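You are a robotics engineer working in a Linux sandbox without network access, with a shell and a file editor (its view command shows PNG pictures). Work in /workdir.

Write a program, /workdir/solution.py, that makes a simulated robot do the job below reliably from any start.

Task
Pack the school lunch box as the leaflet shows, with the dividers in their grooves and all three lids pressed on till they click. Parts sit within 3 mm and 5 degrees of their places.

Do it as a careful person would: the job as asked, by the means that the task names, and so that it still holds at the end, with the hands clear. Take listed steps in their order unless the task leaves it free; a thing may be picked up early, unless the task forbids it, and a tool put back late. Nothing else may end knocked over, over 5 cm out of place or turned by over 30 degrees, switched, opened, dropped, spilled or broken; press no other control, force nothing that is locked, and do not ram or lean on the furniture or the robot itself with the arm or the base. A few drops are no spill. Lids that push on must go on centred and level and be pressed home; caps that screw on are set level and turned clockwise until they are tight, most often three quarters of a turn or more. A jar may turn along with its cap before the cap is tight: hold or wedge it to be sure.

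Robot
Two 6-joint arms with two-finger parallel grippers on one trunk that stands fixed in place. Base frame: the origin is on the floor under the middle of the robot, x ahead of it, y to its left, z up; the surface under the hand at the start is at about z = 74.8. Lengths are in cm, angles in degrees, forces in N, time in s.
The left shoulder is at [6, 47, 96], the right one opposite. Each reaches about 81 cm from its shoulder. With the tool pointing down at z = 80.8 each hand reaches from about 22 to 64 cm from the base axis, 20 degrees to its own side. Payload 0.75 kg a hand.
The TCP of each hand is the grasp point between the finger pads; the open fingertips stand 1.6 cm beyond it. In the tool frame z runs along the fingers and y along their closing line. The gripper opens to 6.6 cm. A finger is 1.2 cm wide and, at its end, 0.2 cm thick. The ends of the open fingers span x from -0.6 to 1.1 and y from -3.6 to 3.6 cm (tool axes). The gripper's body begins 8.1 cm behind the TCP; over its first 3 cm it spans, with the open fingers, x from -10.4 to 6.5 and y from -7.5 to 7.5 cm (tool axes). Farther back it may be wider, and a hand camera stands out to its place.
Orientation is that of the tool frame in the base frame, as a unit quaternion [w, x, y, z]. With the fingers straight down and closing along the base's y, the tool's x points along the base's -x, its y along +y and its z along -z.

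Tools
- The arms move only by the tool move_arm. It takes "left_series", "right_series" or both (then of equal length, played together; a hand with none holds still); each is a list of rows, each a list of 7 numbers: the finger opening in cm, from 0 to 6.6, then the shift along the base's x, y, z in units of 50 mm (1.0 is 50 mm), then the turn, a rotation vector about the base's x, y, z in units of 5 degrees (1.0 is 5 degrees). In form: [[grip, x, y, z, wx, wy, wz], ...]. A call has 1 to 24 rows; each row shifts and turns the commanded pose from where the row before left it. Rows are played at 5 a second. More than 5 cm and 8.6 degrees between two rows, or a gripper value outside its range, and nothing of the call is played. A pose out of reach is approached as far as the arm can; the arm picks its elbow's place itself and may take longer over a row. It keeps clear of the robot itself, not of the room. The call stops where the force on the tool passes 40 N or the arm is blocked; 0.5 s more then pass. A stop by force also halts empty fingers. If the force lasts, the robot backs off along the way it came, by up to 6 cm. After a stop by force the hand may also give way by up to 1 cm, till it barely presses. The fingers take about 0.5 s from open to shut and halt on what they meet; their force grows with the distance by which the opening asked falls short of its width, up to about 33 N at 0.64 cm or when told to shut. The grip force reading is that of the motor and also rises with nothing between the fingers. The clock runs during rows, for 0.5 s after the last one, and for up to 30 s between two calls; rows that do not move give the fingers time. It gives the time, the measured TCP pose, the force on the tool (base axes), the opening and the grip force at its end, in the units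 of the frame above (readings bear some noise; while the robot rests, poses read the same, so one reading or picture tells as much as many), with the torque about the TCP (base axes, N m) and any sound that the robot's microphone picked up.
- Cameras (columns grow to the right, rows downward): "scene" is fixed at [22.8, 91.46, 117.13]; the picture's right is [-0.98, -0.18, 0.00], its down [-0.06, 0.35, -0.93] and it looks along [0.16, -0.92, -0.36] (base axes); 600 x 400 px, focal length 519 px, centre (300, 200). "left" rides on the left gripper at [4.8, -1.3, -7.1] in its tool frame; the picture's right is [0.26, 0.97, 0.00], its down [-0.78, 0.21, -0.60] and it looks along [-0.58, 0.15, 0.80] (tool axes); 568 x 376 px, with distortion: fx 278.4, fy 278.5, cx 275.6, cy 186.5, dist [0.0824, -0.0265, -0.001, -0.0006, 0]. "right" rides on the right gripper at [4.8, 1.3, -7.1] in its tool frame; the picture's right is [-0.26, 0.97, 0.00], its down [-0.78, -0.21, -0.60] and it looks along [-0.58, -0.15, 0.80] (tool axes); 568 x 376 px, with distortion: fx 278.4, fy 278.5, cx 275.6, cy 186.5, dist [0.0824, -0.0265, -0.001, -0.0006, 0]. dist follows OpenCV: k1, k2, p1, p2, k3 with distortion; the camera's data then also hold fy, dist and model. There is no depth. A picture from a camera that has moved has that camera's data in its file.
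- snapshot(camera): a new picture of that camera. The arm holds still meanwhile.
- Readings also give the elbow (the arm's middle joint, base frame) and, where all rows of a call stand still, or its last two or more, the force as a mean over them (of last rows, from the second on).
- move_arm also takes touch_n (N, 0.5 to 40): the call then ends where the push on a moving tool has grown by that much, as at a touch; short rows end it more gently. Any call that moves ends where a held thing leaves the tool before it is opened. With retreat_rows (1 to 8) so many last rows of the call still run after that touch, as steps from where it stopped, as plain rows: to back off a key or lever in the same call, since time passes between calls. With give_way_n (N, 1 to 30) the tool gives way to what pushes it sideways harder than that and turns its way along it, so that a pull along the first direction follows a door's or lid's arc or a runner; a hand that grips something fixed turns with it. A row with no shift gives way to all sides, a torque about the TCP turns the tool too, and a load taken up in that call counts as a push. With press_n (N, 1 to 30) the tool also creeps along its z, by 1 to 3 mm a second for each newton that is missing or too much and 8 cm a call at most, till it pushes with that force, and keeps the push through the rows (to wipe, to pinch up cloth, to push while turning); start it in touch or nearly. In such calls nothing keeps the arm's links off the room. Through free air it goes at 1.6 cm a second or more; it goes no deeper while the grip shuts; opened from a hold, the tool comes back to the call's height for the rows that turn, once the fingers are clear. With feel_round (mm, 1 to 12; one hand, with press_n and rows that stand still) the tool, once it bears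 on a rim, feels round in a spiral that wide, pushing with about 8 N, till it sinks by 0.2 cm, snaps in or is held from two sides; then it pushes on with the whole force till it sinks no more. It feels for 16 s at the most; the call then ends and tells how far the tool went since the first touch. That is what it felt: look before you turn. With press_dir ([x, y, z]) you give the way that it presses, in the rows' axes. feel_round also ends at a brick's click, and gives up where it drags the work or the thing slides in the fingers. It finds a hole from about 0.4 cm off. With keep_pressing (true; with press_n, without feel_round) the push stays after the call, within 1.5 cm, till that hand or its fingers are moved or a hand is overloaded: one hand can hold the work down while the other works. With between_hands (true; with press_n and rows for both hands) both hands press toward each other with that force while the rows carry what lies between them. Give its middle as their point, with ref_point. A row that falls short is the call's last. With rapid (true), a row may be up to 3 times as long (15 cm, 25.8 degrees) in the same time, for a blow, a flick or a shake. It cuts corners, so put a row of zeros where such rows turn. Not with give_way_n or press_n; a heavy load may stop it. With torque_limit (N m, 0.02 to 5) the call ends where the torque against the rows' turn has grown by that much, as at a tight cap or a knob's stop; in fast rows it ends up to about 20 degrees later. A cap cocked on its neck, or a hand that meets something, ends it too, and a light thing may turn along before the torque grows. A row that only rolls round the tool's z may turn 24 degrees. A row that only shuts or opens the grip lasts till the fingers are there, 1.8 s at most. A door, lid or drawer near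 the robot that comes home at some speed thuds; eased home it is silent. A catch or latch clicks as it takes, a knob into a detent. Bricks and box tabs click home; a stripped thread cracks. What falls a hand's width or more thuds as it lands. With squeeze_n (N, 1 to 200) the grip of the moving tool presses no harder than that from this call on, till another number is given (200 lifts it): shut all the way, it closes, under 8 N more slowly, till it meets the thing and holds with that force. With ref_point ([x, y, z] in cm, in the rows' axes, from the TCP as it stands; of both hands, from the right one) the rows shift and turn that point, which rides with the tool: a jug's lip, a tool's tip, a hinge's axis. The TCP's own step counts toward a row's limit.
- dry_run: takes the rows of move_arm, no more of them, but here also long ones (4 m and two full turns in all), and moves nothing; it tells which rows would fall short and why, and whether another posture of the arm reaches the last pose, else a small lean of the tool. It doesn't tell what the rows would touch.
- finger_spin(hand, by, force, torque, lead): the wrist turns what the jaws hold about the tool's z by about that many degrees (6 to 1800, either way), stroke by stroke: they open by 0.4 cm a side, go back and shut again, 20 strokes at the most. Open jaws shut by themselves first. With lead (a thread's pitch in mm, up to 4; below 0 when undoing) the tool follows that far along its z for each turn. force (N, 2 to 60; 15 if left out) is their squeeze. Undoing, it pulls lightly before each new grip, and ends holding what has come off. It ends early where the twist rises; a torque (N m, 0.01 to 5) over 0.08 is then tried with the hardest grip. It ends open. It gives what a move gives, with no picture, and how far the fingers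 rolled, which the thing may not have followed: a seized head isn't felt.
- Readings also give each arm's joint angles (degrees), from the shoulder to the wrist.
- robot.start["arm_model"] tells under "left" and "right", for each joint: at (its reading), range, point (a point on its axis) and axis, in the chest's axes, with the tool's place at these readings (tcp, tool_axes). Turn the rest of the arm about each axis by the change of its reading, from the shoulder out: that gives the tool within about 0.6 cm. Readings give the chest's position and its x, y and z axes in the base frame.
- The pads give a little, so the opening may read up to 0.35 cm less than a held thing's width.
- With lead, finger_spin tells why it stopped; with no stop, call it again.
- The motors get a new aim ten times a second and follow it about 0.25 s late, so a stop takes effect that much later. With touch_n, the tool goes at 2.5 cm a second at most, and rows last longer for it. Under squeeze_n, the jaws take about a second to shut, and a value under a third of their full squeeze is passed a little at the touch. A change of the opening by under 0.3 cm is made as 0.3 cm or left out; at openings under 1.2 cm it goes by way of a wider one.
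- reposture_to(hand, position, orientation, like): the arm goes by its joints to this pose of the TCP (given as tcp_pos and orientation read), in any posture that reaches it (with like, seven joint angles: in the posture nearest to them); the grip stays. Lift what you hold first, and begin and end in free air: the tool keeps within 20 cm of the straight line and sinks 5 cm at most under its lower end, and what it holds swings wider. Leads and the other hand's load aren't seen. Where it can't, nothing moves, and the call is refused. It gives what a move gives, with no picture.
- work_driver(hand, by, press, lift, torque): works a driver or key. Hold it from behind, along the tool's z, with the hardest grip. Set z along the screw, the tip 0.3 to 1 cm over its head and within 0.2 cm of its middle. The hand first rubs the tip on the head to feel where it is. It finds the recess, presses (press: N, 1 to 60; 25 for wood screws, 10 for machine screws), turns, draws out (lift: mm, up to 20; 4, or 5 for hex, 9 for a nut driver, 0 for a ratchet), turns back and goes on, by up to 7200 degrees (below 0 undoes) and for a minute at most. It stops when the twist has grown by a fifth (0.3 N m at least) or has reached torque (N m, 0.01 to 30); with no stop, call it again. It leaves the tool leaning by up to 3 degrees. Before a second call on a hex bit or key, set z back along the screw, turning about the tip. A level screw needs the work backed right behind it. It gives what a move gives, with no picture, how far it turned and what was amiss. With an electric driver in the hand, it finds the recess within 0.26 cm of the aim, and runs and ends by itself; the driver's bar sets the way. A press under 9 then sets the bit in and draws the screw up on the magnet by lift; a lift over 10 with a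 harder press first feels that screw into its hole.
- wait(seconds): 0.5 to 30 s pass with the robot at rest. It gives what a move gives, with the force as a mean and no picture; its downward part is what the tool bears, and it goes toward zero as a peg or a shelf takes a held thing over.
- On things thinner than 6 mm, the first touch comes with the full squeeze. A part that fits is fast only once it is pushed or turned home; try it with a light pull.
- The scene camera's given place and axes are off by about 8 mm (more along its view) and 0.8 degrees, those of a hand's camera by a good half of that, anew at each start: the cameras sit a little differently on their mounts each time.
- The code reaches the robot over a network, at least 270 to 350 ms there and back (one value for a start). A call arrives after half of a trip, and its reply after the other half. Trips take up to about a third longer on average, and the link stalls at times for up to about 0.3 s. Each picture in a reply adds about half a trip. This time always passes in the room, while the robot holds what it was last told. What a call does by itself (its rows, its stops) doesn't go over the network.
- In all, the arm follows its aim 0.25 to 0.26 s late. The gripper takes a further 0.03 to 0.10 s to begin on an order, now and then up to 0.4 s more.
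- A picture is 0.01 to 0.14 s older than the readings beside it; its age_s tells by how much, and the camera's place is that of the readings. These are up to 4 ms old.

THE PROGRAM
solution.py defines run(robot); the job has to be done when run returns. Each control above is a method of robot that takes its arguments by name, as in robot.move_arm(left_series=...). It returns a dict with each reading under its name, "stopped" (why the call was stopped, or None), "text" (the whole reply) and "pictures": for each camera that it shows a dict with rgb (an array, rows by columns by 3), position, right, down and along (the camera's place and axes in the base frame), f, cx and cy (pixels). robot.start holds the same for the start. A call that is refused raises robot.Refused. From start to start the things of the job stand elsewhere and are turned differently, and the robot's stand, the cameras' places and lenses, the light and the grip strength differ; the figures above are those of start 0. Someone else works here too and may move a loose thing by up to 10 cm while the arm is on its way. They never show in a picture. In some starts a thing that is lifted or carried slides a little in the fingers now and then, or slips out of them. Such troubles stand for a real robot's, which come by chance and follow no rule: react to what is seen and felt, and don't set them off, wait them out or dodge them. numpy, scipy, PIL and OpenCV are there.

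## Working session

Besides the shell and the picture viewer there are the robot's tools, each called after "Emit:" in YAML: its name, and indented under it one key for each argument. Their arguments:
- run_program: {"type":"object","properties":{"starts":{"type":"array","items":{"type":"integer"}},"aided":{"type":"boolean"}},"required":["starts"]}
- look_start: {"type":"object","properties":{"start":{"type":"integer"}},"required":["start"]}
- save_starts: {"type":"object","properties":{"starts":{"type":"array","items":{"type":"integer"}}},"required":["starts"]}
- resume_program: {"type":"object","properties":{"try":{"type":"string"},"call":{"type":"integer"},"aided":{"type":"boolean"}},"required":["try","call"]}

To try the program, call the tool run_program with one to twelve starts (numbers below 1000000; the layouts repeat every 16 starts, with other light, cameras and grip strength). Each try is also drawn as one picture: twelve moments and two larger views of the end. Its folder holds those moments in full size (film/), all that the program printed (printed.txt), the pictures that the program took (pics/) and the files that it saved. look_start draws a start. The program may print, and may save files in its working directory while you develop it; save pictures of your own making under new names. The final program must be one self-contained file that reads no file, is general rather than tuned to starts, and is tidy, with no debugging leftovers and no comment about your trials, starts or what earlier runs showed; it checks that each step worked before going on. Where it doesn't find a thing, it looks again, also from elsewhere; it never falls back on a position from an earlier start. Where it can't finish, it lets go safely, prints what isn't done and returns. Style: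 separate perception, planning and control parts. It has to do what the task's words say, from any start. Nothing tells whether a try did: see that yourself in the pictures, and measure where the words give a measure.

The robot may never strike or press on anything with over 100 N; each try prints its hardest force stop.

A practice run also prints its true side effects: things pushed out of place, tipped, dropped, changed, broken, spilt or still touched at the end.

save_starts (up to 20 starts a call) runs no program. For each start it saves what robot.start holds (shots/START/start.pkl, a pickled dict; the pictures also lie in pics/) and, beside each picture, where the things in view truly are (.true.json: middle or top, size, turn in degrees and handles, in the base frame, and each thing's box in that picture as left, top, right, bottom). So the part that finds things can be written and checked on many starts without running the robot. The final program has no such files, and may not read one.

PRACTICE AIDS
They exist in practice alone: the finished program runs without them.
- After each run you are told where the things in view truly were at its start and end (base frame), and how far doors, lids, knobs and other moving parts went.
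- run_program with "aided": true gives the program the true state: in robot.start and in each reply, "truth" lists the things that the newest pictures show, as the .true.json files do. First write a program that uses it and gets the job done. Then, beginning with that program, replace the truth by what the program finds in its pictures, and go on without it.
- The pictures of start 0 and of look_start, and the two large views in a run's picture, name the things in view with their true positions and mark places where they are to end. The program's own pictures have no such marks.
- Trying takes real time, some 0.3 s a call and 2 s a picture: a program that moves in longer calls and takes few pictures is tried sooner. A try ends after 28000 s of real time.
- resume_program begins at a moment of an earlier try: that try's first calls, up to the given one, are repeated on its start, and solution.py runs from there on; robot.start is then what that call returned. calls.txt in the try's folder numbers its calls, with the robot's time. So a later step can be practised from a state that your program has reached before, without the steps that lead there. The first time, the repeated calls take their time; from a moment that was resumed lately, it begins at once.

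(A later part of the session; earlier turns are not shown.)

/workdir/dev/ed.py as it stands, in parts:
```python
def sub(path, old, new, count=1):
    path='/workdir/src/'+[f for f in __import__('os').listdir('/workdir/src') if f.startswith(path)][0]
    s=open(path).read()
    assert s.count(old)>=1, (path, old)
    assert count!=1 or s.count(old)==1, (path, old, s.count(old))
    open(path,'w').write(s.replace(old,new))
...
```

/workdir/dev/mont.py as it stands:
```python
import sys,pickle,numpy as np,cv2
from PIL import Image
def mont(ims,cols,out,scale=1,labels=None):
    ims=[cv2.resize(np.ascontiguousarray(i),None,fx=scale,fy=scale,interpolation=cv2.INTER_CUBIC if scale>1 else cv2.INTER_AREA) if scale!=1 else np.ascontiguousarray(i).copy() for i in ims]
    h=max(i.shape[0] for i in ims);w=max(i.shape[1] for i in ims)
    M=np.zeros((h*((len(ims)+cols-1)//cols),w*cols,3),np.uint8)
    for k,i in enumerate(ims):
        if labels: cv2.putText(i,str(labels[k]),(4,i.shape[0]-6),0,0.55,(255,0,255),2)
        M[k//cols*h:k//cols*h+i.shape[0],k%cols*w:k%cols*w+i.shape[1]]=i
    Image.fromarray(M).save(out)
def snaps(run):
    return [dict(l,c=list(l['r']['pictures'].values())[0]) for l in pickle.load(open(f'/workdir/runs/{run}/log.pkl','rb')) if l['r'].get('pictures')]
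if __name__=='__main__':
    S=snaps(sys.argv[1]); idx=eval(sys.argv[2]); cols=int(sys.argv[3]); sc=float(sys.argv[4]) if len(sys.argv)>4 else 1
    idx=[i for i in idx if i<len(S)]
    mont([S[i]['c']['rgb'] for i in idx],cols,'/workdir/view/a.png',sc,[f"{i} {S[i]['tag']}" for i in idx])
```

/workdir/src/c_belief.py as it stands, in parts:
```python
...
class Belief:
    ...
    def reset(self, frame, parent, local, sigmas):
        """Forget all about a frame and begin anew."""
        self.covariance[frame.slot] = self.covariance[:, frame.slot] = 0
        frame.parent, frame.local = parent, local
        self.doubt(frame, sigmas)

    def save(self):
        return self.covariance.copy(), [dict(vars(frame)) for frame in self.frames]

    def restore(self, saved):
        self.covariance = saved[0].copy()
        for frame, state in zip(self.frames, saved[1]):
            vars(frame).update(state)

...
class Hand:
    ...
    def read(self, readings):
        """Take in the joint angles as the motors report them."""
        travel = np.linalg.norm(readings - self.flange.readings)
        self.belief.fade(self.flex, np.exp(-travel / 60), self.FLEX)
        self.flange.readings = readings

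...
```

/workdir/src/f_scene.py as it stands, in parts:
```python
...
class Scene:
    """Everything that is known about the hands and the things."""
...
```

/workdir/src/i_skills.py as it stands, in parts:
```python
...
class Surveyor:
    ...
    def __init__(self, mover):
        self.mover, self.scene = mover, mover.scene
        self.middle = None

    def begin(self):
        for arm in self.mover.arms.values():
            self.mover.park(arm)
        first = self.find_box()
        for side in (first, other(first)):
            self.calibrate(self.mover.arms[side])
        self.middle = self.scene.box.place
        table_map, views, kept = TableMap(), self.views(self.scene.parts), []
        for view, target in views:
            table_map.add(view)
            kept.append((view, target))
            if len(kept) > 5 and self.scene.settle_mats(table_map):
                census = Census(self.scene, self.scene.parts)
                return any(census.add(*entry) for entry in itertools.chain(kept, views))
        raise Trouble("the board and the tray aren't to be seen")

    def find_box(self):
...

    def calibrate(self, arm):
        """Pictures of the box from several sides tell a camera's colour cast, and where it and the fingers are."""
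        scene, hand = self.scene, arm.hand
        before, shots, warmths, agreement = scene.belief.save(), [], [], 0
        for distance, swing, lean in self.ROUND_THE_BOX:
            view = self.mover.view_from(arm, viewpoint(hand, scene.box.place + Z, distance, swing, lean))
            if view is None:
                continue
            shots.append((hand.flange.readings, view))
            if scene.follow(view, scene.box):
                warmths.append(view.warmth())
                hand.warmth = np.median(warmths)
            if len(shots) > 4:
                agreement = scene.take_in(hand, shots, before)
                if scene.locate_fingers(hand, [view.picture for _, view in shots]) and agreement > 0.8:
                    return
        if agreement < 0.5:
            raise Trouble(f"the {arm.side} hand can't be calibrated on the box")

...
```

```bash
cd /workdir; cat dev/u1.py dev/ed.py; python - <<'E'
import sys; sys.path.insert(0,'dev')
from ed import *
import inspect
sub('src/i_skills.py','''        self.mover, self.scene = mover, mover.scene
        self.middle = None
''','''        self.mover, self.scene = mover, mover.scene
        self.middle, self.blank = None, mover.scene.belief.save()
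''')
sub('src/i_skills.py','''        first = self.find_box()
        for side''','''        first = self.find_box()
        self.start_afresh()
        for side''')
sub('src/i_skills.py','''    def calibrate(self, arm):''','''    def start_afresh(self):
        """Forget all but the box's rough place, since a single picture from afar can mislead."""
        belief, box = self.scene.belief, self.scene.box
        at = box.pose
        belief.restore(self.blank)
        for arm in self.mover.arms.values():
            arm.read(arm.reply)
        belief.reset(box, None, at, Scene.FLAT * [2, 2, 1, 1, 1, 0.6])
        box.sightings = 1

    def calibrate(self, arm):''')
E
sed -n 125,200p src/i_skills.py
```

```text
exec(open('/workdir/dev/an.py').read())
import glob
def readlog(run):
    d=f'/workdir/runs/{run}'
    if os.path.exists(d+'/log.pkl'): return pickle.load(open(d+'/log.pkl','rb'))
    L=[]; fs=sorted(glob.glob(d+'/pics/*.png'),key=lambda f:int(os.path.basename(f).split('_')[0]))[3:]
    with open(d+'/log.pkls','rb') as f:
        while f.peek(1): L.append(pickle.load(f)); L[-1]['file']=fs[len(L)-1] if len(L)<=len(fs) else None
    return L
def fetch(s):
    r=s['c']['rgb']
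    if r is None: s['c']['rgb']=np.ascontiguousarray(cv2.imread(s['file'])[...,::-1])
    elif r.ndim<3: s['c']['rgb']=cv2.imdecode(r,1)
    return s
def pic(s): return Picture(fetch(s)['c'],s.get('warmth',1.0))
class Lazy(list):
    def __getitem__(s,i):
        r=list.__getitem__(s,i)
        return [fetch(x) for x in r] if isinstance(i,slice) else fetch(r)
def load(run): return Lazy(readlog(run))
def sheet(ims,cols,name,scale=1):
    ims=[cv2.resize(i,None,fx=scale,fy=scale,interpolation=cv2.INTER_AREA) if scale!=1 else i for i in ims]
    h=max(i.shape[0] for i in ims); w=max(i.shape[1] for i in ims)
    ims=[np.pad(i,((0,h-i.shape[0]),(0,w-i.shape[1]),(0,0))) for i in ims]
    while len(ims)%cols: ims.append(np.zeros_like(ims[0]))
    im=np.vstack([np.hstack(ims[k:k+cols]) for k in range(0,len(ims),cols)])
    cv2.imwrite(f'/workdir/tmp/{name}.png',im[...,::-1])
def label(im,t):
    im=np.ascontiguousarray(im).astype(np.uint8).copy(); cv2.putText(im,str(t),(4,18),0,.6,(255,255,0),2); return im
def wires(s,im=None,kinds=None):
    p=pic(s); im=(s['c']['rgb'] if im is None else im).copy()
    K={k.name:k for k in globals().values() if isinstance(k,Kind)}
    for n,P,k in s['things']:
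        if k and (kinds is None or n in kinds):
            a=apply(inverse(s['cam'])@P,K[n].wire); a=a[a[:,2]>1]
            for x in p.pixels(a[::3]):
                if abs(x).max()<2000: cv2.circle(im,tuple(np.round(x).astype(int).tolist()),0,(255,0,0),-1)
    return im
KINDS={k.name:k for k in list(globals().values()) if isinstance(k,Kind) and k.upright is k}
NAMES={'lunch box':'teal lunch box','sandwich':'sandwich quarter','purple pot':'purple snack pot','yellow pot':'yellow snack pot','muffin':'chocolate muffin','box lid':'lunch box lid'}
class FakeHand: pass
def parts_of(s,idx,P=None):
    n,Q,_=s['things'][idx]; P=Q if P is None else P; p=pic(s)
    bodies=[(t,fingers(o)+(PALM if k!=s['side'] else [])) for k,(t,o) in s['tools'].items()]
    bodies+=[(q,KINDS[m].body) for j,(m,q,k) in enumerate(s['things']) if k and j!=idx and m!='mat']
    screens=[(inverse(a)@s['cam'],b) for a,b in bodies]
    return p,View(None,p,None).outlines(KINDS[n],screens)(inverse(s['cam'])@P)
def sub(path, old, new, count=1):
    path='/workdir/src/'+[f for f in __import__('os').listdir('/workdir/src') if f.startswith(path)][0]
    s=open(path).read()
    assert s.count(old)>=1, (path, old)
    assert count!=1 or s.count(old)==1, (path, old, s.count(old))
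    open(path,'w').write(s.replace(old,new))
def cut(path, start, end, new=''):
    path='/workdir/src/'+[f for f in __import__('os').listdir('/workdir/src') if f.startswith(path)][0]
    s=open(path).read(); assert s.count(start)==1,(start,s.count(start)); a=s.index(start); b=s.index(end,a+1) if end else len(s)
    open(path,'w').write(s[:a]+new+s[b:])
                or Obstacles(self.scene).clearance(tool, OPEN) < 1):
            return None
        self.make_ready(arm)
        if self.route(arm, tool) is None:
            return None
        self.travel(arm, tool)
        return self.view(arm)


class Surveyor:
    """Finds the things, and how the arms' readings are off."""
    ROUND_THE_BOX = [(34, 5, 10), (26, 37, 5), (26, -38, 10), (30, -13, -10), (24, 0, 25), (32, 42, 22),
                     (27, 17, -5), (30, -53, 20), (33, -23, 25), (34, 0, 25), (30, 17, 28), (38, 0, 25),
                     (37, 20, 30), (37, -20, 30), (43, 0, 22), (43, 30, 25), (43, -30, 25)]

    def __init__(self, mover):
        self.mover, self.scene = mover, mover.scene
        self.middle = None

    def begin(self):
        for arm in self.mover.arms.values():
            self.mover.park(arm)
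        first = self.find_box()
        for side in (first, other(first)):
            self.calibrate(self.mover.arms[side])
        self.middle = self.scene.box.place
        table_map, views, kept = TableMap(), self.views(self.scene.parts), []
        for view, target in views:
            table_map.add(view)
            kept.append((view, target))
            if len(kept) > 5 and self.scene.settle_mats(table_map):
                census = Census(self.scene, self.scene.parts)
                return any(census.add(*entry) for entry in itertools.chain(kept, views))
        raise Trouble("the board and the tray aren't to be seen")

    def find_box(self):
        box = self.scene.box
        box.sightings = 0
        for (x, y), swing, side in itertools.product([(46, 0), (46, 20), (46, -20), (58, 0), (34, 0)], (0, 35), SIDES):
            arm = self.mover.arms[side]
            view = self.mover.view_from(arm, viewpoint(arm.hand, np.array([x, y, TABLE]), 42, swing, 12, 150))
            if view and self.scene.search(view, box, np.array([x, y]), 35):
                return side
        raise Trouble("the box isn't to be seen")

    def calibrate(self, arm):
        """Pictures of the box from several sides tell a camera's colour cast, and where it and the fingers are."""
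        scene, hand = self.scene, arm.hand
        before, shots, warmths, agreement = scene.belief.save(), [], [], 0
        for distance, swing, lean in self.ROUND_THE_BOX:
            view = self.mover.view_from(arm, viewpoint(hand, scene.box.place + Z, distance, swing, lean))
            if view is None:
                continue
            shots.append((hand.flange.readings, view))
            if scene.follow(view, scene.box):
                warmths.append(view.warmth())
                hand.warmth = np.median(warmths)
            if len(shots) > 4:
                agreement = scene.take_in(hand, shots, before)
                if scene.locate_fingers(hand, [view.picture for _, view in shots]) and agreement > 0.8:
                    return
        if agreement < 0.5:
            raise Trouble(f"the {arm.side} hand can't be calibrated on the box")

    def views(self, sought, near=None):
        """Frozen views of the table from one place after another, and what each is aimed at."""
        for side, tool, target in plan_views(self.scene, self.middle, near):
            view = self.mover.view_from(self.mover.arms[side], tool)
            if view:
                for thing in [thing for thing in self.scene.tracked() if thing not in sought]:
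                    if self.scene.track(view, thing) is False and not thing.parent and thing.kind not in DIVIDERS:
                        thing.doubtful = thing is not self.scene.box
                yield view.frozen(), target

    def look_for(self, things, near=None, perched=False):
        """Look till the places of some things are certain, or there is nowhere else to look from."""Traceback (most recent call last):
  File "<stdin>", line 4, in <module>
  File "/workdir/dev/ed.py", line 2, in sub
    path='/workdir/src/'+[f for f in __import__('os').listdir('/workdir/src') if f.startswith(path)][0]
                         ~~~~~~~~~~~~~~~~~~~~~~~~~~~~~~~~~~~~~~~~~~~~~~~~~~~~~~~~~~~~~~~~~~~~~~~~~~~^^^
IndexError: list index out of range
```

```bash
cd /workdir; grep -n -E "freezer|yellow|PRINT|look_for|found" runs/027_start177/notes.txt | cut -c1-190 | head -70
```

```text
12:  30   196 found 26 []
83: 138   564 move_to freezer block P[51.5  6.  74.8] <right c17.0 at[-3.29  0.  ] y0 l35 t0,0>
84: 138   564  take freezer block <right c17.0 at[-3.29  0.  ] y0 l35 t0,0>
88: 150   596     #85 r freezer block True 147/164 v0.95 true [ 18.9 -27.5   3.6] foot 2.7 y0 t0 est [ 18.68 -27.59   3.42] y89.7 t0.5
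91: 152   601  !! set_down Trouble('the freezer block slipped out of the fingers')
92: 152   601 !! move_to Trouble('the freezer block slipped out of the fingers')
93: 152   601 PRINT Going on after a mishap: the freezer block slipped out of the fingers.
94: 152   601 look_for [freezer block] [53.35  0.71 82.81]
96: 158   623 found 89 []
103: 173   671 move_to freezer block P[ 40.5 -12.   76. ] <right c12.9 at[-3.19  0.  ] y0 l30 t0,180>
104: 173   671  take freezer block <right c12.9 at[-3.19  0.  ] y0 l30 t0,180>
107: 179   689  !! take Trouble('the freezer block slipped out of the fingers')
108: 179   689 !! move_to Trouble('the freezer block slipped out of the fingers')
109: 179   689 PRINT Going on after a mishap: the freezer block slipped out of the fingers.
110: 179   689 look_for [freezer block] [55.41 -6.35 78.24]
113: 183   698    #95 r yellow pot False 0/45 v0.97 
114: 184   703    #96 r yellow pot None 0/29 v0.27 
115: 186   711    #97 l yellow pot False 6/36 v1.03 
117: 186   711 found 98 []
118: 186   711 move_to freezer block P[ 40.5 -12.   76. ] <right c12.4 at[-3.08  0.  ] y0 l25 t0,180>
119: 186   711  take freezer block <right c12.4 at[-3.08  0.  ] y0 l25 t0,180>
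121: 195   737     #100 r freezer block True 159/172 v0.91 true [ 16.5 -23.7   3.8] foot 3.0 y-8 t0 est [ 16.4  -23.85   3.8 ] y81.4 t0.6
123: 200   755     #101 r freezer block True 113/135 v0.71 true [  2.1 -29.    8.6] foot 7.7 y-165 t0 est [  1.63 -28.67   8.54] y-75.7 t0.6
124: 200   755     #101 r yellow pot None 4/28 v0.38 
128: 201   759 PRINT Going on after a mishap: the right arm was stopped (it fell short).
132: 206   773     #102 r freezer block True 170/180 v0.90 true [ 16.8 -23.8   9.3] foot 7.3 y-10 t9 est [ 16.63 -24.     9.25] y79.6 t9.1
134: 211   788 move_to freezer block P[ 40.5 -12.   76. ] <right c15.4 at[-3.08  0.  ] y0 l25 t0,180>
135: 211   788  take freezer block <right c15.4 at[-3.08  0.  ] y0 l25 t0,180>
137: 217   804     #105 r freezer block True 155/172 v0.91 true [ 16.4 -23.8   3.7] foot 2.9 y-9 t0 est [ 16.42 -24.09   3.67] y80.8 t0.4
139: 221   819     #106 r freezer block True 118/130 v0.69 true [  2.2 -29.1   8.5] foot 7.6 y-165 t1 est [  1.73 -28.85   8.44] y-75.5 t0.5
140: 221   819     #106 r yellow pot None 10/27 v0.36 
144: 222   822 PRINT Going on after a mishap: the right arm was stopped (it fell short).
149: 227   837     #107 r freezer block True 117/176 v0.90 true [ 16.7 -24.    9.2] foot 6.6 y-8 t15 est [ 16.43 -24.14   8.43] y81.5 t5.4
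153: 235   857 move_to freezer block P[ 40.5 -10.   76. ] <right c15.6 at[-3.08  0.  ] y0 l25 t0,180>
154: 235   857  take freezer block <right c15.6 at[-3.08  0.  ] y0 l25 t0,180>
157: 242   876     #110 r freezer block True 156/170 v0.91 true [ 16.8 -23.7   3.6] foot 2.7 y-10 t0 est [ 16.71 -23.99   3.52] y79.7 t0.7
159: 246   889     #111 r freezer block True 130/144 v0.77 true [  2.1 -26.9   8.7] foot 7.8 y-121 t1 est [  1.7  -26.87   8.63] y-31.0 t0.8
165: 254   911 take freezer block <left c14.2 at[-0.29  0.  ] y0 l35 t0,0>
166: 257   952    #112 l freezer block None 29/64 v0.17 
167: 257   952    #112 l yellow pot False 1/67 v1.01 
170: 261   962    #113 l freezer block None 23/105 v0.22 
172: 261   962    #113 l yellow pot False 7/35 v0.64 
173: 261   962 !! take Trouble("the freezer block isn't where it should be")
174: 261   962 PRINT Going on after a mishap: the freezer block isn't where it should be.
175: 261   962 look_for [freezer block] [40.95 -9.27 76.  ]
176: 263   968    #114 r yellow pot False 5/25 v0.56 
177: 266   980    #115 r yellow pot False 1/26 v0.57 
178: 267   985    #116 r yellow pot False 5/50 v0.96 
179: 269   992    #117 l yellow pot False 4/37 v1.09 
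180: 271  1001    #119 r yellow pot False 2/34 v0.83 
181: 272  1007    #120 l yellow pot False 0/41 v1.03 
182: 274  1018    #122 r yellow pot False 7/62 v0.96 
183: 278  1036    #126 r yellow pot False 2/42 v1.00 
184: 281  1052    #129 r yellow pot False 6/19 v0.50 
185: 283  1063    #131 r yellow pot False 3/56 v1.04 
187: 288  1087    #135 r yellow pot False 3/20 v0.53 
188: 291  1103    #137 l yellow pot False 4/50 v1.05 
190: 293  1114    #139 r yellow pot False 2/45 v1.06 
191: 295  1125    #141 r yellow pot False 4/36 v1.10 
192: 295  1125 found 142 [('freezer block', 0)]
193: 295  1125 look_for [purple pot] [48.38 -5.75 75.99]
194: 296  1130    #142 r yellow pot False 4/46 v0.88 
195: 297  1134    #143 r yellow pot False 4/45 v0.97 
196: 298  1138    #144 l yellow pot False 1/39 v1.08 
197: 298  1138 found 145 []
198: 298  1138 look_for [yellow pot] [ 49.12 -16.28  76.01]
200: 328  1284 found 173 []
201: 328  1284 look_for [freezer block]
202: 329  1289    #173 l yellow pot False 11/29 v0.87 
203: 338  1333    #182 r yellow pot None 21/46 v0.88 
```

```bash
cd /workdir; python - <<'E'
import sys; sys.path.insert(0,'dev')
from ed import *
sub('i_','''        self.mover, self.scene = mover, mover.scene
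        self.middle = None
''','''        self.mover, self.scene = mover, mover.scene
        self.middle, self.blank = None, mover.scene.belief.save()
''')
sub('i_','''        first = self.find_box()
        for side''','''        first = self.find_box()
        self.start_afresh()
        for side''')
sub('i_','''    def calibrate(self, arm):''','''    def start_afresh(self):
        """Forget all but the box's rough place, since a single picture from afar can mislead."""
        belief, box = self.scene.belief, self.scene.box
        at = box.pose
        belief.restore(self.blank)
        for arm in self.mover.arms.values():
            arm.read(arm.reply)
        belief.reset(box, None, at, Scene.FLAT * [2, 2, 1, 1, 1, 0.6])
        box.sightings = 1

    def calibrate(self, arm):''')
E
cat dev/an.py | head -20; ls dev; grep -l "Census" dev/*.py
```

```text
import sys,os,pickle; sys.path.insert(0,'/workdir/dev')
for f in sorted(os.listdir('/workdir/src')):
    if f.endswith('.py'): exec(compile(open(f'/workdir/src/{f}').read(),f,'exec'))
from mont import mont, snaps
np.set_printoptions(precision=2,suppress=True,linewidth=180)
def rect(s,o,u,v,w,h,res=40,frame=np.eye(4)):
    p=Picture(s['c']); U,V=np.meshgrid((np.arange(w*res)+.5)/res-w/2,(np.arange(h*res)+.5)/res-h/2)
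    P=np.asarray(o)+U[...,None]*np.asarray(u)+V[...,None]*np.asarray(v)
    m=p.pixels(apply(inverse(s['cam'])@frame,P)).astype(np.float32)
    return cv2.remap(s['c']['rgb'],m[...,0],m[...,1],cv2.INTER_CUBIC)
def gam(im,g=.55): return (255*(im/255.)**g).astype(np.uint8)
def overlay(p,parts,size=380,reach=3):
    px=np.vstack([q[2] for q in parts]) if parts else np.array([[100,100],[400,300.]])
    lo,hi=px.min(0)-10,px.max(0)+10; k=size/(hi-lo).max(); M=np.array([[k,0,-k*lo[0]],[0,k,-k*lo[1]]])
    im=cv2.warpAffine(gam(p.rgb,.75),M,(size,size),flags=cv2.INTER_CUBIC)
    for c,P,x,n in parts:
        e=find_edges(p,c,x,n,reach)
        for a,b in zip(x,e):
            cv2.circle(im,tuple(np.round((a-lo)*k*8).astype(int).tolist()),10,(0,255,0) if abs(b)<1.5 else (255,0,0),-1,cv2.LINE_AA,3)
    return im
a10.py
a6.py
a7.py
a8.py
a9.py
an.py
b1.py
b2.py
b3.py
b4.py
b5.py
b6.py
b7.py
b8.py
base0.py
build.sh
c1.py
c2.py
c3.py
c4.py
cal.py
cal2.py
cal3.py
cal4.py
cal5.py
cal6.py
cam.py
core1.py
drop.py
e_cal.py
e_fix145.py
e_ghost.py
e_tidy.py
ed.py
fin.py
fit0.py
fl.sh
ghost.py
h1.py
h2.py
h3.py
h4.py
h5.py
h6.py
hk_ms.py
hk_ms2.py
jolt.py
kin0.py
lab.py
m1.py
meas.py
mont.py
nt.sh
off1.py
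r161.py
rb.py
replay.py
sh1.py
sh2.py
st.py
strip.py
stub.py
sum.sh
t1.py
t10.py
t11.py
t12.py
t13.py
t2.py
t3.py
t4.py
t5.py
t6.py
t7.py
t8.py
t9.py
t_body.py
t_plat.py
trace.py
u1.py
u2.py
u3.py
unused.py
v1.py
w1.py
w2.py
w3.py
wb.py
wb2.py
x1.py
x2.py
x3.py
x4.py
x5.py
x6.py
x7.py
x8.py
y1.py
y2.py
y3.py
y4.py
y5.py
y6.py
y7.py
y8.py
z1.py
dev/c4.py
dev/e_ghost.py
dev/y3.py
dev/z1.py
```

```bash
cd /workdir; cat src/g_planning.py
```

```text
# =============================================================================
# Planning: grips, free room and viewpoints
# =============================================================================
REACH = 58.5  # from shoulder to wrist
EXTRA_MOVE = 5.0  # what one more move costs, as against reaching far or leaning the hand
NO_WAY_ON = 35.0  # what it costs if a thing that is set down can't go on to its goal from there
RISE = 7.0  # the arm has to reach this high over any grip, too
STAND_OFF = 9.0  # from this far a hand closes in on what the other one holds


class Grip:
    """How a kind is taken: its width, the grip's height on it, and how far the fingertips reach past that.

    Only to be shifted, the thing may be gripped higher by what is to spare.
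    Where there is no other way, the fingers may come at its sides askew by some angles."""

    def __init__(self, width, height, depth, opening=OPEN, spots=((0, 0, 0),), squeeze=200, spare=0.0, askew=(0,)):
        self.width, self.height, self.depth, self.opening = width, height, depth, opening
        self.spots, self.squeeze, self.spare, self.askew = spots, squeeze, spare, askew
        self.release = min(width + (0.45 if width > 2 else 1.3), OPEN)

    def lying(self, frame):
        """The same grip on a round thing that has toppled, so that its upright frame has some pose."""
        x, _, z = apply(frame, Z * self.height)
        return Grip(self.width, z, 0.7, spots=[(x, 0, 0), (x, 0, 180)], squeeze=self.squeeze, spare=self.spare)


def edge_grip(*places):
    """A lying divider is taken by its long edges near one end, which leaves room for the other hand."""
    return Grip(4.1, 0.15, 0.2, 5.0, [(x, 0, 0) for x in places], squeeze=12, spare=0.5, askew=(0, 12, -12, 24, -24))


GRIPS = {
    BOX: Grip(0.7, 4.0, 0.6, 3.0, [(7.8, y, 90) for y in (0, 1.8, -1.8, 5.4, -5.4, 8.8, -8.8)]
              + [(x, 10.8, 0) for x in (2, -2, 5.5, -5.5)]),
    LONG_DIVIDER: Grip(0.3, 3.1, 0.6, 2.4, [(x, 0, yaw) for x in (2.2, -2.2, 3.7, -3.7) for yaw in (0, 180)]),
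    SHORT_DIVIDER: Grip(0.3, 3.1, 0.6, 2.4),
    FREEZER_BLOCK: Grip(5.4, 1.1, 0.45, 6.4, [(x, 0, 0) for x in (0, -1.5, -3)]),
    SANDWICH: Grip(5.2, 2.0, 0.7, squeeze=4, spare=1.1, askew=(0, 7, -7, 12, -12)),
    MUFFIN: Grip(5.4, 3.0, 0.6, squeeze=4, spare=1.0),
    SATSUMA: Grip(5.4, 1.95, 0.45, squeeze=6, spare=1.3),
    BOX_LID: Grip(1.5, 4.0, 0.5, 4.0),
    **dict.fromkeys((PURPLE_POT, YELLOW_POT), Grip(5.5, 4.2, 0.5, squeeze=10, spare=0.5)),
    **dict.fromkeys((CLOSED_PURPLE_POT, CLOSED_YELLOW_POT), Grip(5.7, 5.1, 0.55, squeeze=10, spare=0.4)),
    **dict.fromkeys((PURPLE_LID, YELLOW_LID), Grip(5.7, 0.85, 0.45)),
    LYING_LONG_DIVIDER: edge_grip(-2.0, -4.4, -6.7),
    LYING_SHORT_DIVIDER: edge_grip(-2.5),
    CROSSWISE_SANDWICH: Grip(6.2, 2.1, 0.5, squeeze=4)}
GRIPS.update({kind: GRIPS[kind.upright].lying(kind.frame) for kind in LYING_CUPS})


class Goal:
    """Where a thing is to go: a pose on another thing, or in the room."""

    def __init__(self, base, local):
        self.base, self.local = base, local

    @property
    def pose(self):
        return self.base.pose @ self.local if self.base else self.local

    def turned(self, symmetry):
        return Goal(self.base, self.local @ symmetry)

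    def nearest(self, thing):
        """The same goal, turned by that symmetry of a thing which lies nearest to its pose."""
        yaw, period = yaw_of(inverse(self.pose) @ thing.pose), thing.kind.period
        return self.turned(flat_pose(0, 0, 0, yaw - wrap(yaw, period) if period else yaw))

    def miss(self, thing):
        """How far a thing's middle is off sideways and in height, and by what angle it is turned and tilted."""
        local = inverse(self.nearest(thing).pose) @ thing.pose
        shift = local[:3, 3] + (local[:3, 2] - Z) * thing.kind.height / 2
        return np.linalg.norm(shift[:2]), abs(shift[2]), abs(yaw_of(local)), tilt_of(local)

    def ends(self, divider):
        """Where the top corners of a divider are, measured from their places."""
        corners = np.outer([1, -1], X) * divider.kind.wire[:, 0].max() + Z * divider.kind.height
        return apply(inverse(self.nearest(divider).pose) @ divider.pose, corners) - corners

    def seats(self, thing, leniency):
        """Whether a thing sits in its grooves or its compartment, if not yet exactly, or a lid level on its rim."""
        sideways, height, _, tilt = self.miss(thing)
        if thing.kind in DIVIDERS:
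            return (np.abs(self.ends(thing)) < (0.6, 0.35, 0.35)).all()
        if thing.kind in LIDS:
            return sideways < 0.65 and height < 0.38 and tilt < leniency * (1.0 if thing.kind is BOX_LID else 2.6)
        return sideways < 1.3 and height < 0.5 and tilt < 8


class Slot(Goal):
    """A divider's goal and the way there: one corner goes first and feels for the wall, which lines up the other.

    The corner pushes straight away from the box's middle, so that the box slides along and doesn't turn."""
    RIM = BOX.height - BOX_FLOOR

    def __init__(self, box, local, kind):
        super().__init__(box, local)
        middle = inverse(local)[:2, 3]
        self.half, self.aside = kind.wire[:, 0].max(), 0.0
        self.lead = np.sign(local[0, 0]) if kind is LONG_DIVIDER else -np.sign(middle[0])
        self.outward = np.array([self.lead, -middle[1] / self.half, 0])

    def tipped(self, drop, past, depth):
        """The leading edge hangs so much lower than the middle; it is that far past its place where it crosses
        the rim, and that deep under it."""
        corner = (self.lead * (self.half + min(past, 0)), self.aside, self.RIM) + max(past, 0) * self.outward
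        return pose(corner, about_y(self.lead * drop / self.half / DEG)) @ pose((-self.lead * self.half, 0, -depth))

    @property
    def entry(self):
        return self.tipped(0.65, -0.2, -0.6)


class Rim(Goal):
    """The box lid's goal and the way there: the corner next to the arm hooks on first, which lines up the others."""
    HALF = BOX_LID.wire.max(0) * [1, 1, 0]

    def __init__(self, box, local, side):
        super().__init__(box, local)
        self.outward = np.sign(apply(inverse(self.pose), SHOULDERS[side])) * [1, 1, 0]

    def tipped(self, drop, past, depth):
        """The leading corner hangs so much lower than its neighbours; it is that far outside its place,
        and that deep under the rim."""
        corner = self.outward * self.HALF
        tilt = turn(np.array([-1 / corner[1], 1 / corner[0], 0]) * drop / 2 / DEG)
        return pose(corner + past * self.outward + Z * (BOX.height - BOX_LID_SEAT - depth), tilt) @ pose(-corner)

    @property
    def entry(self):
        return self.tipped(1.2, 0.3, -0.5)


class Grasp:
    """A way to move a thing: the tool's pose on it, after turning the thing's frame by one of its symmetries."""

    def __init__(self, cost, side, hold, opening, first_turn, last_turn):
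        self.cost, self.side, self.hold, self.opening = cost, side, hold, opening
        self.first_turn, self.last_turn = first_turn, last_turn

    def tool_on(self, thing):
        return thing.pose @ self.first_turn @ self.hold


def lean_cost(lean):
    return (lean / (25 if lean > 0 else 18)) ** 2


def reach_cost(reach):
    return np.where(reach < REACH, (np.maximum(reach - 50, 0) / 4) ** 2, np.inf)


def posture_cost(side, tool, rise=RISE):
    """What it costs an arm to be at a pose and to rise from there, by its reach and its joints' stops."""
    joints, risen = joints_for(side, tool), shifted(tool, Z * rise)
    if not within_range(joints, 12):
        return np.inf
    above = joints_for(side, risen) if rise else joints
    if not within_range(above, 8) or np.abs(above - joints).max() > 50:
        return np.inf
    cramped = (max(joints[2] - 136, 0) / 6) ** 2 + (max(24 - joints[4], 0) / 6) ** 2
    return float(reach_cost(max(stretch(side, tool), stretch(side, risen)))) + 0.5 * (joints[5] / 120) ** 2 + cramped


def within_reach(side, tool):
    """Whether an arm can get to a pose at all, without the margins that a plan keeps."""
    return stretch(side, shifted(tool, Z * 4)) < REACH + 1.4 and within_range(joints_for(side, tool), 5)


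@functools.lru_cache(maxsize=None)
def holds(kind):
    """The tool's poses on a kind, their costs, and the turns that leave the kind as it was."""
    grip, poses, costs = GRIPS[kind], [], []
    for (x, y, yaw), lean, askew in itertools.product(grip.spots, range(-25, 46, 5), grip.askew):
        rotation = turn(X * askew) @ leaning(yaw, lean)
        poses.append(pose((x, y, grip.height) - rotation @ (FINGERTIP - Z * grip.depth), rotation))
        off_centre = (0.3 if kind is FREEZER_BLOCK else 0.05) * (y if yaw == 90 else x) ** 2
        costs.append(lean_cost(lean) + off_centre + abs(askew))
        if kind in LYING_CUPS:
            costs[-1] += lean_cost(slant_of(inverse(kind.frame) @ poses[-1]))
    turns = [flat_pose(0, 0, 0, yaw) for yaw in range(0, 360, kind.period or 15)]
    return np.array(poses), np.array(costs), np.array(turns)


def reach_costs(kind, side, poses):
    """A quick estimate that leaves out obstacles: the cost of each hold on a thing at each pose."""
    tools, _, turns = holds(kind)
    wrists = np.einsum("tij,hj->thi", turns, [np.r_[wrist_of(tool), 1] for tool in tools])
    arms = np.einsum("pij,thj->pthi", np.reshape(poses, (-1, 4, 4))[:, :3], wrists) - SHOULDERS[side]
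    return reach_cost(np.linalg.norm(arms + Z * RISE, axis=-1).min(1) + 0.3)


def direct_costs(kind, start, goals):
    """A quick estimate of what it costs one hand to bring a thing from a pose to each of some others."""
    return np.min([holds(kind)[1] + reach_costs(kind, side, start) + reach_costs(kind, side, goals)
                   for side in SIDES], axis=(0, 2))


def handling_costs(kind, poses):
    """A quick estimate of what it costs the better hand to grip a thing at each of some poses."""
    return np.min([holds(kind)[1] + reach_costs(kind, side, poses) for side in SIDES], axis=(0, 2))


def transfer_costs(kind, start, goals, handover=4.0):
    """Like direct_costs, but a thing that stands by itself may be set down on the way for the other hand."""
    relayed = EXTRA_MOVE + handover + min(handling_costs(kind, start)[0], 10) + handling_costs(kind, goals)
    return np.minimum(direct_costs(kind, start, goals), np.inf if kind in DIVIDERS else relayed)


def gripper(opening):
    return fingers(opening) + PALM


def chair_back(mat, sign):
    """The room that a chair may take which is pushed in at the table's end beyond a mat."""
    inner = MAT_HALF[1] + 6
    corners = [(x, sign * y, z) for x in (-8, 60) for y, z in [(inner, 0), (inner + 7, 27), (60, 27), (60, 0)]]
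    return Solid(apply(mat.pose, corners))


class Obstacles:
    """The table, the things on it, whatever stands behind and beside them, and the robot's own platform and posts."""
    PALM_WIRE = np.vstack([solid.wire(3.0) for solid in PALM])

    def __init__(self, scene, without=()):
        things = [thing for thing in scene.known() + scene.mats + scene.pegs
                  if thing.sightings and thing not in without and not scene.holder(thing)]
        self.points = np.vstack([apply(thing.pose, thing.kind.wire) for thing in things] + [np.zeros((0, 3))])
        self.solids = [(inverse(thing.pose), solid) for thing in things for solid in thing.kind.body]
        self.far_edge = scene.far_edge
        self.chairs = [chair_back(mat, sign) for mat, sign in zip(scene.mats, (1, -1)) if mat.sightings]

    def clearance(self, tool, opening, enough=1.0):
        """The least room round the gripper, up to what is enough."""
        solids = gripper(opening)
        corners = apply(tool, np.vstack([solid.corners for solid in solids]))
        heights = corners[:, 2] - TABLE
        room = min(enough, heights.min(), (self.far_edge + 2 + heights / 2 - corners[:, 0]).min())
        hull = np.r_[corners, apply(tool, self.PALM_WIRE)]
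        room = min(room, np.linalg.norm(np.maximum(hull[:, ::2] - PLATFORM_EDGE, 0), axis=1).min())
        for chair in self.chairs:
            room = min(room, chair.distance(hull).min() - 1.2)
        for shoulder in SHOULDERS.values():
            room = min(room, np.linalg.norm(np.maximum(hull - shoulder, (-np.inf, -np.inf, 0)), axis=1).min() - 9.5)
        points = apply(inverse(tool), self.points)
        points = points[(np.abs(points[:, :2]) < (13, 9)).all(1) & (points[:, 2] < 3)]
        pairs = [(solid, points) for solid in solids]
        pairs += [(solid, apply(to_thing, corners[heights < 10])) for to_thing, solid in self.solids]
        for solid, points in pairs:
            near = points[((points - solid.middle) ** 2).sum(1) < (solid.radius + enough) ** 2]
            if len(near):
                room = min(room, solid.distance(near).min())
        return room

    def drop(self, tool, opening):
        """How far above a pose the fingers have to stay to be clear."""
        height = 0.0
        while height < 6:
            room = self.clearance(shifted(tool, Z * height), opening, 0.2)
            if room > 0.04:
                return height
            height += max(0.1, -room)
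        return np.inf


def cheapest(costs, extra, limit):
    """The least sum of a listed cost and a further one that is slow to reckon, and its index."""
    best = (limit, None)
    for index in np.argsort(costs):
        if costs[index] >= best[0]:
            break
        best = min(best, (costs[index] + extra(index), index), key=lambda entry: entry[0])
    return best if best[1] is not None else (np.inf, None)


def room_cost(room):
    return ((0.8 - min(room, 0.8)) / 0.3) ** 2 if room > 0.05 else np.inf


def fall_cost(height):
    return 3 * height if height < 3.3 else np.inf


def retry_cost(thing, tool):
    """A grip that was tried at this very place has not got the thing away from there."""
    return 3 * sum((np.array(gap(tool, tried)) < (2.5, 12)).all() for tried in thing.grips_tried)


def plan_grasp(scene, thing, start, goal, without=(), only_turn=None):
    """The cheapest grasp that takes a thing from one pose to another, or None."""
    grip, (tools, costs, turns) = GRIPS[thing.kind], holds(thing.kind)
    turns = turns if only_turn is None else turns[[only_turn]]
    obstacles, stops = Obstacles(scene, [thing, *without]), [(goal, RISE)]
    if thing.kind in DIVIDERS:
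        stops.append((goal @ Slot(scene.box, inverse(scene.box.pose) @ goal, thing.kind).entry, 0))
    best = Grasp(np.inf, None, None, None, None, None)
    for side in scene.free_sides():
        bounds = costs + reach_costs(thing.kind, side, [start, goal]).sum(0)
        for index in np.argsort(bounds):
            if bounds[index] >= best.cost:
                break
            firsts, lasts = start @ turns @ tools[index], goal @ turns @ tools[index]
            first, first_turn = cheapest([posture_cost(side, tool) for tool in firsts], lambda k: room_cost(
                obstacles.clearance(firsts[k], grip.opening) + 0.4 * (grip.height < 1.5)
< truncated lines 308-406 >
...pe(np.float32)) for points in (first, second)]
    return cv2.intersectConvexConvex(*hulls)[0] > 0


def in_the_way(scene, area):
    """The things outside the box that stand in an area."""
    return [thing for thing in scene.parts if thing.sightings and not thing.parent
            and thing.kind.upright not in DIVIDERS + (BOX_LID,) and overlap(footprint(thing.kind, thing.pose), area)]


def lane(box, goal):
    """The area that the box needs on its way to a goal, with room for a finger there.

    What it stands next to, it may leave behind."""
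    way = goal[:3, 3] - box.place
    started = shifted(box.pose, way * 1.5 / max(np.linalg.norm(way), 1.5))
    return np.vstack([footprint(BOX, started, margin=0.6), footprint(BOX, goal, margin=1.2)])


def table_spots(scene):
    return np.array(list(itertools.product(np.arange(scene.near_edge + 3, scene.far_edge - 3), np.arange(-60, 60))))


def handover_costs(scene, stations):
    """For each pose of the box, what it costs both hands to reach the best spot that it leaves free."""
    floor, spots = FloorPlan(scene), table_spots(scene)
    spots = spots[floor.room[tuple(floor.cells(spots).T)] > 3.5]
    places = np.c_[spots, scene.ground(SANDWICH, spots)]
    poses, costs = np.array([pose(place) for place in places]), holds(SATSUMA)[1]
    costs = sum((np.where(costs > 1.5, np.inf, costs) + reach_costs(SATSUMA, side, poses)).min(1) for side in SIDES)
    free = [(np.abs(apply(inverse(station), places)[:, :2]) > (12.8, 15.8)).any(1) for station in stations]
    return np.minimum(np.where(free, costs, np.inf).min(1), NO_WAY_ON)


def task_costs(scene, tasks, stations):
    """For each pose of the box, what some tasks cost: (kind, its poses now, its place in the box)."""
    costs, handover = np.zeros(len(stations)), handover_costs(scene, stations)
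    for kind, starts, local in tasks:
        places, weight = [local], 1
        if kind in DIVIDERS:
            places, weight = [local, shifted(local @ Slot(scene.box, local, kind).entry, Z * -RISE)], 1.5
        costs += weight * np.minimum(np.min([np.max([transfer_costs(kind, start, stations @ place, handover)
                                                     for place in places], 0) for start in starts], 0), 100)
    return costs


def plan_station(scene, work, shunned):
    """Where the box best stands, given a function that tells what the work to come costs at each of some poses.

    It should leave room for the fingers beside things that can be gripped only one way."""
    box, yaw = scene.box, np.mean([yaw_of(mat.pose) for mat in scene.mats])
    places = itertools.product(np.arange(scene.near_edge + 9, scene.near_edge + 22), box.place[1] + np.arange(-16, 17))
    poses = np.array([flat_pose(x, y, TABLE, yaw) for x, y in places])
    poses = np.r_[[box.pose], poses[FloorPlan(scene).margins(BOX, poses) > 0.7]]
    costs = np.r_[0, np.full(len(poses) - 1, EXTRA_MOVE)] + work(poses)
    for thing in [thing for thing in scene.known() if thing.kind in (SANDWICH, FREEZER_BLOCK) and not thing.parent]:
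        room = FloorPlan(scene, [footprint(thing.kind, thing.pose)], False).margins(BOX, poses)
        costs += np.interp(room, [1.0, 1.2, 3.0], [0, EXTRA_MOVE, 0])
    for at in shunned:
        costs += 100 * (np.linalg.norm(poses[:, :3, 3] - at[:3, 3], axis=1) < 3)

    def effort(index):
        if index and plan_drag(scene, poses[index]) is None:
            return np.inf
        return EXTRA_MOVE * len(in_the_way(scene, lane(box, poses[index]))) if index else 0

    return poses[cheapest(costs, effort, np.inf)[1]]


def plan_rest(scene, thing, goal, keep_free, without=(), gone=(), no_way_on=NO_WAY_ON):
    """Where best to stand a thing upright on its way to a goal: the cost of both legs, the spot and the first grasp.

    Some things may be left out of account altogether, and others as gone by the second leg,
    which never costs more than having no way on."""
    stood, spots, period = copy.copy(thing), table_spots(scene), thing.kind.period
    kind = stood.kind = thing.kind.upright
    turns = [flat_pose(0, 0, 0, yaw) for yaw in range(0, period or 1, max(period // 12, 1))]
    others = [footprint(other.kind, other.pose) for other in scene.known() if other not in [thing, *without]]
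    floor = FloorPlan(scene, keep_free + others)
    spots = spots[floor.room[tuple(floor.cells(spots).T)] > GRIPS[kind].width / 2]
    poses = np.array([shifted(turned, place) for place in np.c_[spots, scene.ground(kind, spots)] for turned in turns])
    poses = poses[floor.margins(kind, poses) > 0.8] if len(poses) else poses
    best = (np.inf, None, None)
    if not len(poses):
        return best
    crowding = np.maximum(3.5 - FloorPlan(scene, others, False).margins(kind, poses), 0) ** 2 / 2
    ends = poses @ inverse(thing.kind.frame)
    costs = direct_costs(thing.kind, thing.pose, ends) + np.minimum(direct_costs(kind, goal, poses), no_way_on)
    costs += crowding + 0.03 * np.linalg.norm(poses[:, :3, 3] - thing.place, axis=1)
    for _ in range(40 if thing.kind in LYING_CUPS else 20):
        index = np.argmin(costs)
        if costs[index] >= best[0]:
            break
        first = plan_grasp(scene, thing, thing.pose, ends[index], without=without)
        if first:
            second = plan_grasp(scene, stood, poses[index], goal, without=[thing, *without, *gone])
            cost = first.cost + min(second.cost if second else np.inf, no_way_on) + crowding[index]
            best = min(best, (cost, poses[index], first), key=lambda plan: plan[0])
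        yaws = np.arctan2(poses[:, 1, 0], poses[:, 0, 0]) / DEG
        alike = np.abs(wrap(yaws - yaws[index], period or 360)) < 40
        costs[alike & (np.linalg.norm(poses[:, :3, 3] - poses[index, :3, 3], axis=1) < 2.5)] = np.inf
    return best


def plan_spot(scene, hand):
    """The free spot, not tried before, on which a hand can most easily set down what it holds, or None."""
    thing, spots = hand.held, table_spots(scene)
    for tried in thing.spots_tried:
        spots = spots[np.linalg.norm(spots - tried[:2], axis=1) > 5]
    others = [footprint(part.kind, part.pose) for part in scene.known() + scene.pegs if part is not thing]
    poses = np.array([flat_pose(*place, yaw_of(thing.pose)) for place in np.c_[spots, scene.ground(thing.kind, spots)]])
    poses, obstacles = poses[FloorPlan(scene, others).margins(thing.kind, poses) > 0.8], Obstacles(scene)
    tools = poses @ inverse(thing.local)
    _, index = cheapest([posture_cost(hand.side, tool) for tool in tools],
                        lambda k: fall_cost(obstacles.drop(tools[k], hand.opening + 1)), np.inf)
    return None if index is None else poses[index]


def plan_draw(thing):
    """The point on a flat thing's top by which to draw it toward the nearer arm, and how far."""
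    toward = toward_shoulder(min(SIDES, key=lambda side: np.linalg.norm(SHOULDERS[side] - thing.place)), thing.place)
    along = np.sign(thing.pose[:3, 0] @ toward) * 0.65 * thing.kind.wire[:, 0].max()
    return np.array([along, 0, thing.kind.height]), 8 * toward


def skeleton(side, tool):
    """Points along an arm from its elbow to its fingers."""
    _, points, _ = chain(side, joints_for(side, tool))
    return np.vstack([np.linspace(points[2], points[3], 8), np.linspace(points[3], tool[:3, 3] - 8 * tool[:3, 2], 4)])


def arms_apart(side, tool, other_side, other):
    """Whether two arms keep well clear of each other."""
    bones = np.linalg.norm(skeleton(side, tool)[:, None] - skeleton(other_side, other), axis=-1).min()
    if bones < 13 or bones > 32:
        return bones > 32
    solids = gripper(OPEN)
    corners = np.vstack([solid.corners for solid in solids])
    return all(solid.distance(apply(inverse(a) @ b, corners)).min() > 4
               for a, b in ((tool, other), (other, tool)) for solid in solids)


def hands_gap(tool, opening, other, other_opening):
    """The least room between two grippers."""
    points = np.vstack([solid.wire() for solid in fingers(opening)] + [Obstacles.PALM_WIRE])
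    return min(solid.distance(apply(inverse(other) @ tool, points)).min() for solid in gripper(other_opening))


def plan_handover(scene, kind, giver, giving, goal):
    """How a divider on which one hand has some pose is best taken over by the other, to be brought to a goal.

    Gives the cost, the taking hand's grasp and where in the air the giving hand has to be."""
    side, obstacles, (tools, costs, turns) = other(giver), Obstacles(scene), holds(kind)
    opening, grasps, options = GRIPS[kind].opening, ([], []), []
    for (tool, cost), first, last in itertools.product(zip(tools, costs), turns, turns):
        cost += room_cost(min(hands_gap(giving, kind.height + 1, first @ tool @ pose(Z * -back), opening)
                              for back in (0, 3)))
        cost += min(posture_cost(side, shifted(goal, Y * shift) @ last @ tool) + abs(shift)
                    for shift in (0, 7, -7, 14, -14))
        grasps[int((first @ tool)[0, 0] > 0)].append(Grasp(cost, side, tool, opening, first, last))
    grasps = [grasp for one_way in grasps for grasp in sorted(one_way, key=lambda grasp: grasp.cost)[:10]]
    for x, y, yaw, pitch, roll in itertools.product((8, 15), (-8, 0, 8), range(0, 360, 20), (-25, 0, 25), (-45, 45)):
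        at = pose((scene.near_edge + x, y, TABLE + 15), about_z(yaw) @ about_y(pitch) @ turn(X * roll))
        cost = posture_cost(giver, at @ giving, 0) + lean_cost(slant_of(at @ giving)) / 2
        options += [(cost + grasp.cost, at, grasp) for grasp in grasps]

    def taking(index):
        _, at, grasp = options[index]
        tool = at @ grasp.first_turn @ grasp.hold
        cost = max(posture_cost(side, tool @ pose(Z * -back), 0) for back in (0, STAND_OFF))
        free = (cost < np.inf and min(obstacles.clearance(hand, OPEN) for hand in (tool, at @ giving)) > 0.9
                and arms_apart(giver, at @ giving, side, tool @ pose(Z * -STAND_OFF)))
        return cost + lean_cost(slant_of(tool)) / 2 if free else np.inf

    cost, index = cheapest([option[0] for option in options], taking, np.inf)
    return (cost, None, None) if index is None else (cost, options[index][2], options[index][1] @ giving)


def plan_turning(scene, thing, goal):
    """The grasp at one of its ends by which a lying divider is best picked up for the other hand, or None."""
    to_upright = inverse(thing.pose @ thing.way_up())
    grasps = [plan_grasp(scene, thing, thing.pose, thing.pose, only_turn=end) for end in range(2)]
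    _, index = cheapest([grasp.cost if grasp else np.inf for grasp in grasps], lambda k: plan_handover(
        scene, thing.kind.upright, grasps[k].side, to_upright @ grasps[k].tool_on(thing), goal)[0], np.inf)
    return None if index is None else grasps[index]


def viewpoint(hand, target, distance, swing, lean, row=130):
    """The tool's pose from which its camera shows a target in a row of the picture, between the fingers."""
    toward = target - SHOULDERS[hand.side]
    rotation = leaning(np.arctan2(toward[1], toward[0]) / DEG + swing * (1 if hand.side == "left" else -1), lean)
    ray = np.array([0, (row - 186) / 278, 1])
    return pose(target - rotation @ apply(hand.camera.local, ray / np.linalg.norm(ray) * distance), rotation)


def plan_views(scene, middle, near=None):
    """One side, tool pose and target after another, to see all the table round a middle from several places.

    What lies near a given place counts for more, and so do things that have seldom been seen."""
    cells = middle + np.array(list(itertools.product(range(-20, 14, 3), range(-48, 49, 3), [2])))
    targets = middle + np.array(list(itertools.product(range(-18, 10, 9), range(-45, 46, 9), [2])))
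    options, cameras, costs, sights = [], [], [], []
    hands = [scene.hands[side] for side in scene.free_sides()]
    for hand, target, swing, lean in itertools.product(hands, targets, range(-120, 121, 30), (-10, 5, 20)):
        tool = viewpoint(hand, target, 33, swing, lean, 160)
        camera = tool @ hand.camera.local
        if abs(camera[1, 3] - middle[1]) < 50 and posture_cost(hand.side, tool, 0) < 4:
            ahead = apply(inverse(camera), cells)
            distances, rays = np.linalg.norm(ahead, axis=1), ahead / np.maximum(ahead[:, 2:], 1)
            shown = (np.abs(rays[:, :2]) < (0.85, 0.55)).all(1) & (ahead[:, 2] > 5)
            shown &= ~hidden(rays, np.inf, [(hand.camera.local, fingers(OPEN))])
            sights.append(shown * np.minimum((camera[2, 3] - TABLE) * 40 / distances ** 2, 1) ** 2)
            options.append((hand.side, tool, target))
            cameras.append(camera[:3, 3])
            costs.append(0.03 * posture_cost(hand.side, tool, 0) + (swing / 300) ** 2)
    sights, worth, wants = np.array(sights), 1 - np.array(costs), np.ones(len(cells))

    def close_to(place, width):
        return np.exp(-((cells - place)[:, :2] ** 2).sum(1) / (2 * width ** 2))

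    if near is not None:
        wants += 40 * close_to(near, 8)
    for _ in range(28):
        doubts = sum(close_to(thing.place, 3) for thing in scene.known() if thing.sightings < 3)
        best = np.argmax(sights @ (wants + doubts) * worth)
        yield options[best]
        wants *= 1 - 0.65 * sights[best]
        worth = worth * np.interp(np.linalg.norm(cameras - cameras[best], axis=1), [3, 12], [0, 1])


def plan_park(hand):
    """Where a hand is out of the other's way; what it holds stays upright."""
    side, tool = hand.side, hand.tool.pose
    sign = np.sign(SHOULDERS[side][1])
    if not hand.held:
        return pose((30, 38 * sign, 103), leaning(-20 * sign, 0))
    rotation = about_z(-20 * sign - joints_for(side, tool)[0]) @ tool[:3, :3]
    return pose(SHOULDERS[side] + (30, -11 * sign, 20) + HAND * rotation[:, 2], rotation)


def plan_post(scene, hand, worker, targets):
    """The pose from which an idle hand best watches the other one work at some points, or None."""
    target, best = targets.mean(0), (np.inf, None)
    busy = [shifted(worker.tool.pose, Z * rise) for rise in (-5, 0, RISE)]
    obstacles = Obstacles(scene)
    for distance, swing, lean in itertools.product(range(24, 41, 4), range(-75, 76, 25), (0, 12, 24, 36)):
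        tool = viewpoint(hand, target, distance, swing, lean)
        cost = distance / 6 + posture_cost(hand.side, tool, 0) / 2 + ((lean - 24) / 20) ** 2
        if cost >= best[0] or tool[2, 3] < TABLE + 12 or obstacles.clearance(tool, OPEN, 2) < 2:
            continue
        camera = tool @ hand.camera.local
        ahead = apply(inverse(camera), targets)
        rays = ahead / ahead[:, 2:]
        cost += 6 * hidden(rays, ahead[:, 2] - 0.3, [(inverse(busy[1]) @ camera, gripper(worker.opening))]).mean()
        cost += 20 * (np.abs(rays[:, :2]) > (0.9, 0.6)).any(1).mean()
        if cost < best[0] and all(arms_apart(hand.side, tool, worker.side, other) for other in busy):
            best = (cost, tool)
    return best[1]
```

```bash
cd /workdir; cat dev/z1.py | head -50; sed -n 1,162p src/e_things.py | grep -n "FREEZER\|class Kind\|def \|toppled" | head -30
```

```text
exec(open('/workdir/dev/rb.py').read())
# replay of a census for one lost thing: run, first picture, count, kind name
import time
KINDS={k.name:k for k in list(globals().values()) if isinstance(k,Kind) and k.upright is k}
run,i0,n,name=sys.argv[1],int(sys.argv[2]),int(sys.argv[3]),sys.argv[4]
job,sc,L=rebuild(run,i0)
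t=[t for t in sc.parts if t.kind.name==name and not t.sightings][0]; t.lose()
print('former',t.former[:3,3],'truth',L[i0+n-1]['truth'][NAMES.get(name,name)])
c=Census(sc,[t]); ims=[]
for i in range(i0,i0+n):
    s=L[i]; p=pic(s)
    cam=Frame(Belief(),None,s['cam'],np.array([.15,.15,.15,.3,.3,.3])); v=View(sc,p,cam)
    v.grippers=[(inverse(T)@s['cam'],fingers(o)+PALM*(k!=s['side'])) for k,(T,o) in s['tools'].items()]
    target=s['cam'][:3,3]+s['cam'][:3,2]*(s['cam'][2,3]-TABLE)/-s['cam'][2,2]
    t0=time.time(); done=c.add(v,target)
    print(i,done,f'{time.time()-t0:.1f}s',[(k.kind is not k.kind.upright,k.sigmas[3],round(k.merit,2),k.sightings,k.middle.round(1).tolist(),round(yaw_of(k.pose)),round(tilt_of(k.pose))) for k in sorted(c.claims,key=lambda k:-k.merit)[:3]])
    if done: break
for j in range(i0,i+1)[-6:]:
    s=L[j]; im=s['c']['rgb'].copy()
    if t.sightings:
        a=apply(inverse(s['cam'])@t.pose,t.kind.wire); a=a[a[:,2]>1]
        for x in pic(s).pixels(a[::2]):
            if abs(x).max()<2000: cv2.circle(im,tuple(np.round(x).astype(int).tolist()),0,(255,0,0),-1)
    ims.append(label(im,j))
sheet(ims,2,'a')
29:def bread(hsv):
34:def pale_on_blue(hsv):
41:class Kind:
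47:    def __init__(self, name, period, looks, body=None, soft=False, lowest=-np.inf):
51:        self.toppled, self.frame = [], np.eye(4)
57:    def once_packed(self, lowest, looks=None):
62:    def turned(self, rotation, period, looks=None):
72:    def may_topple(self, *how):
73:        self.toppled.append(self.turned(*how))
74:        return self.toppled[-1]
78:def squashed(kind, millimetres):
85:def oval(radius, half_height, centre, lowest):
91:def pot_kinds(name, colour):
111:FREEZER_BLOCK = Kind("freezer block", 180, [(BLUE, [slab(6.8, 2.7, 0, 1.55, 0.5, 0.25)])]).once_packed(0, [
137:def finger_solids(millimetres):
144:def fingers(opening):
152:def finger_edges(opening):
```

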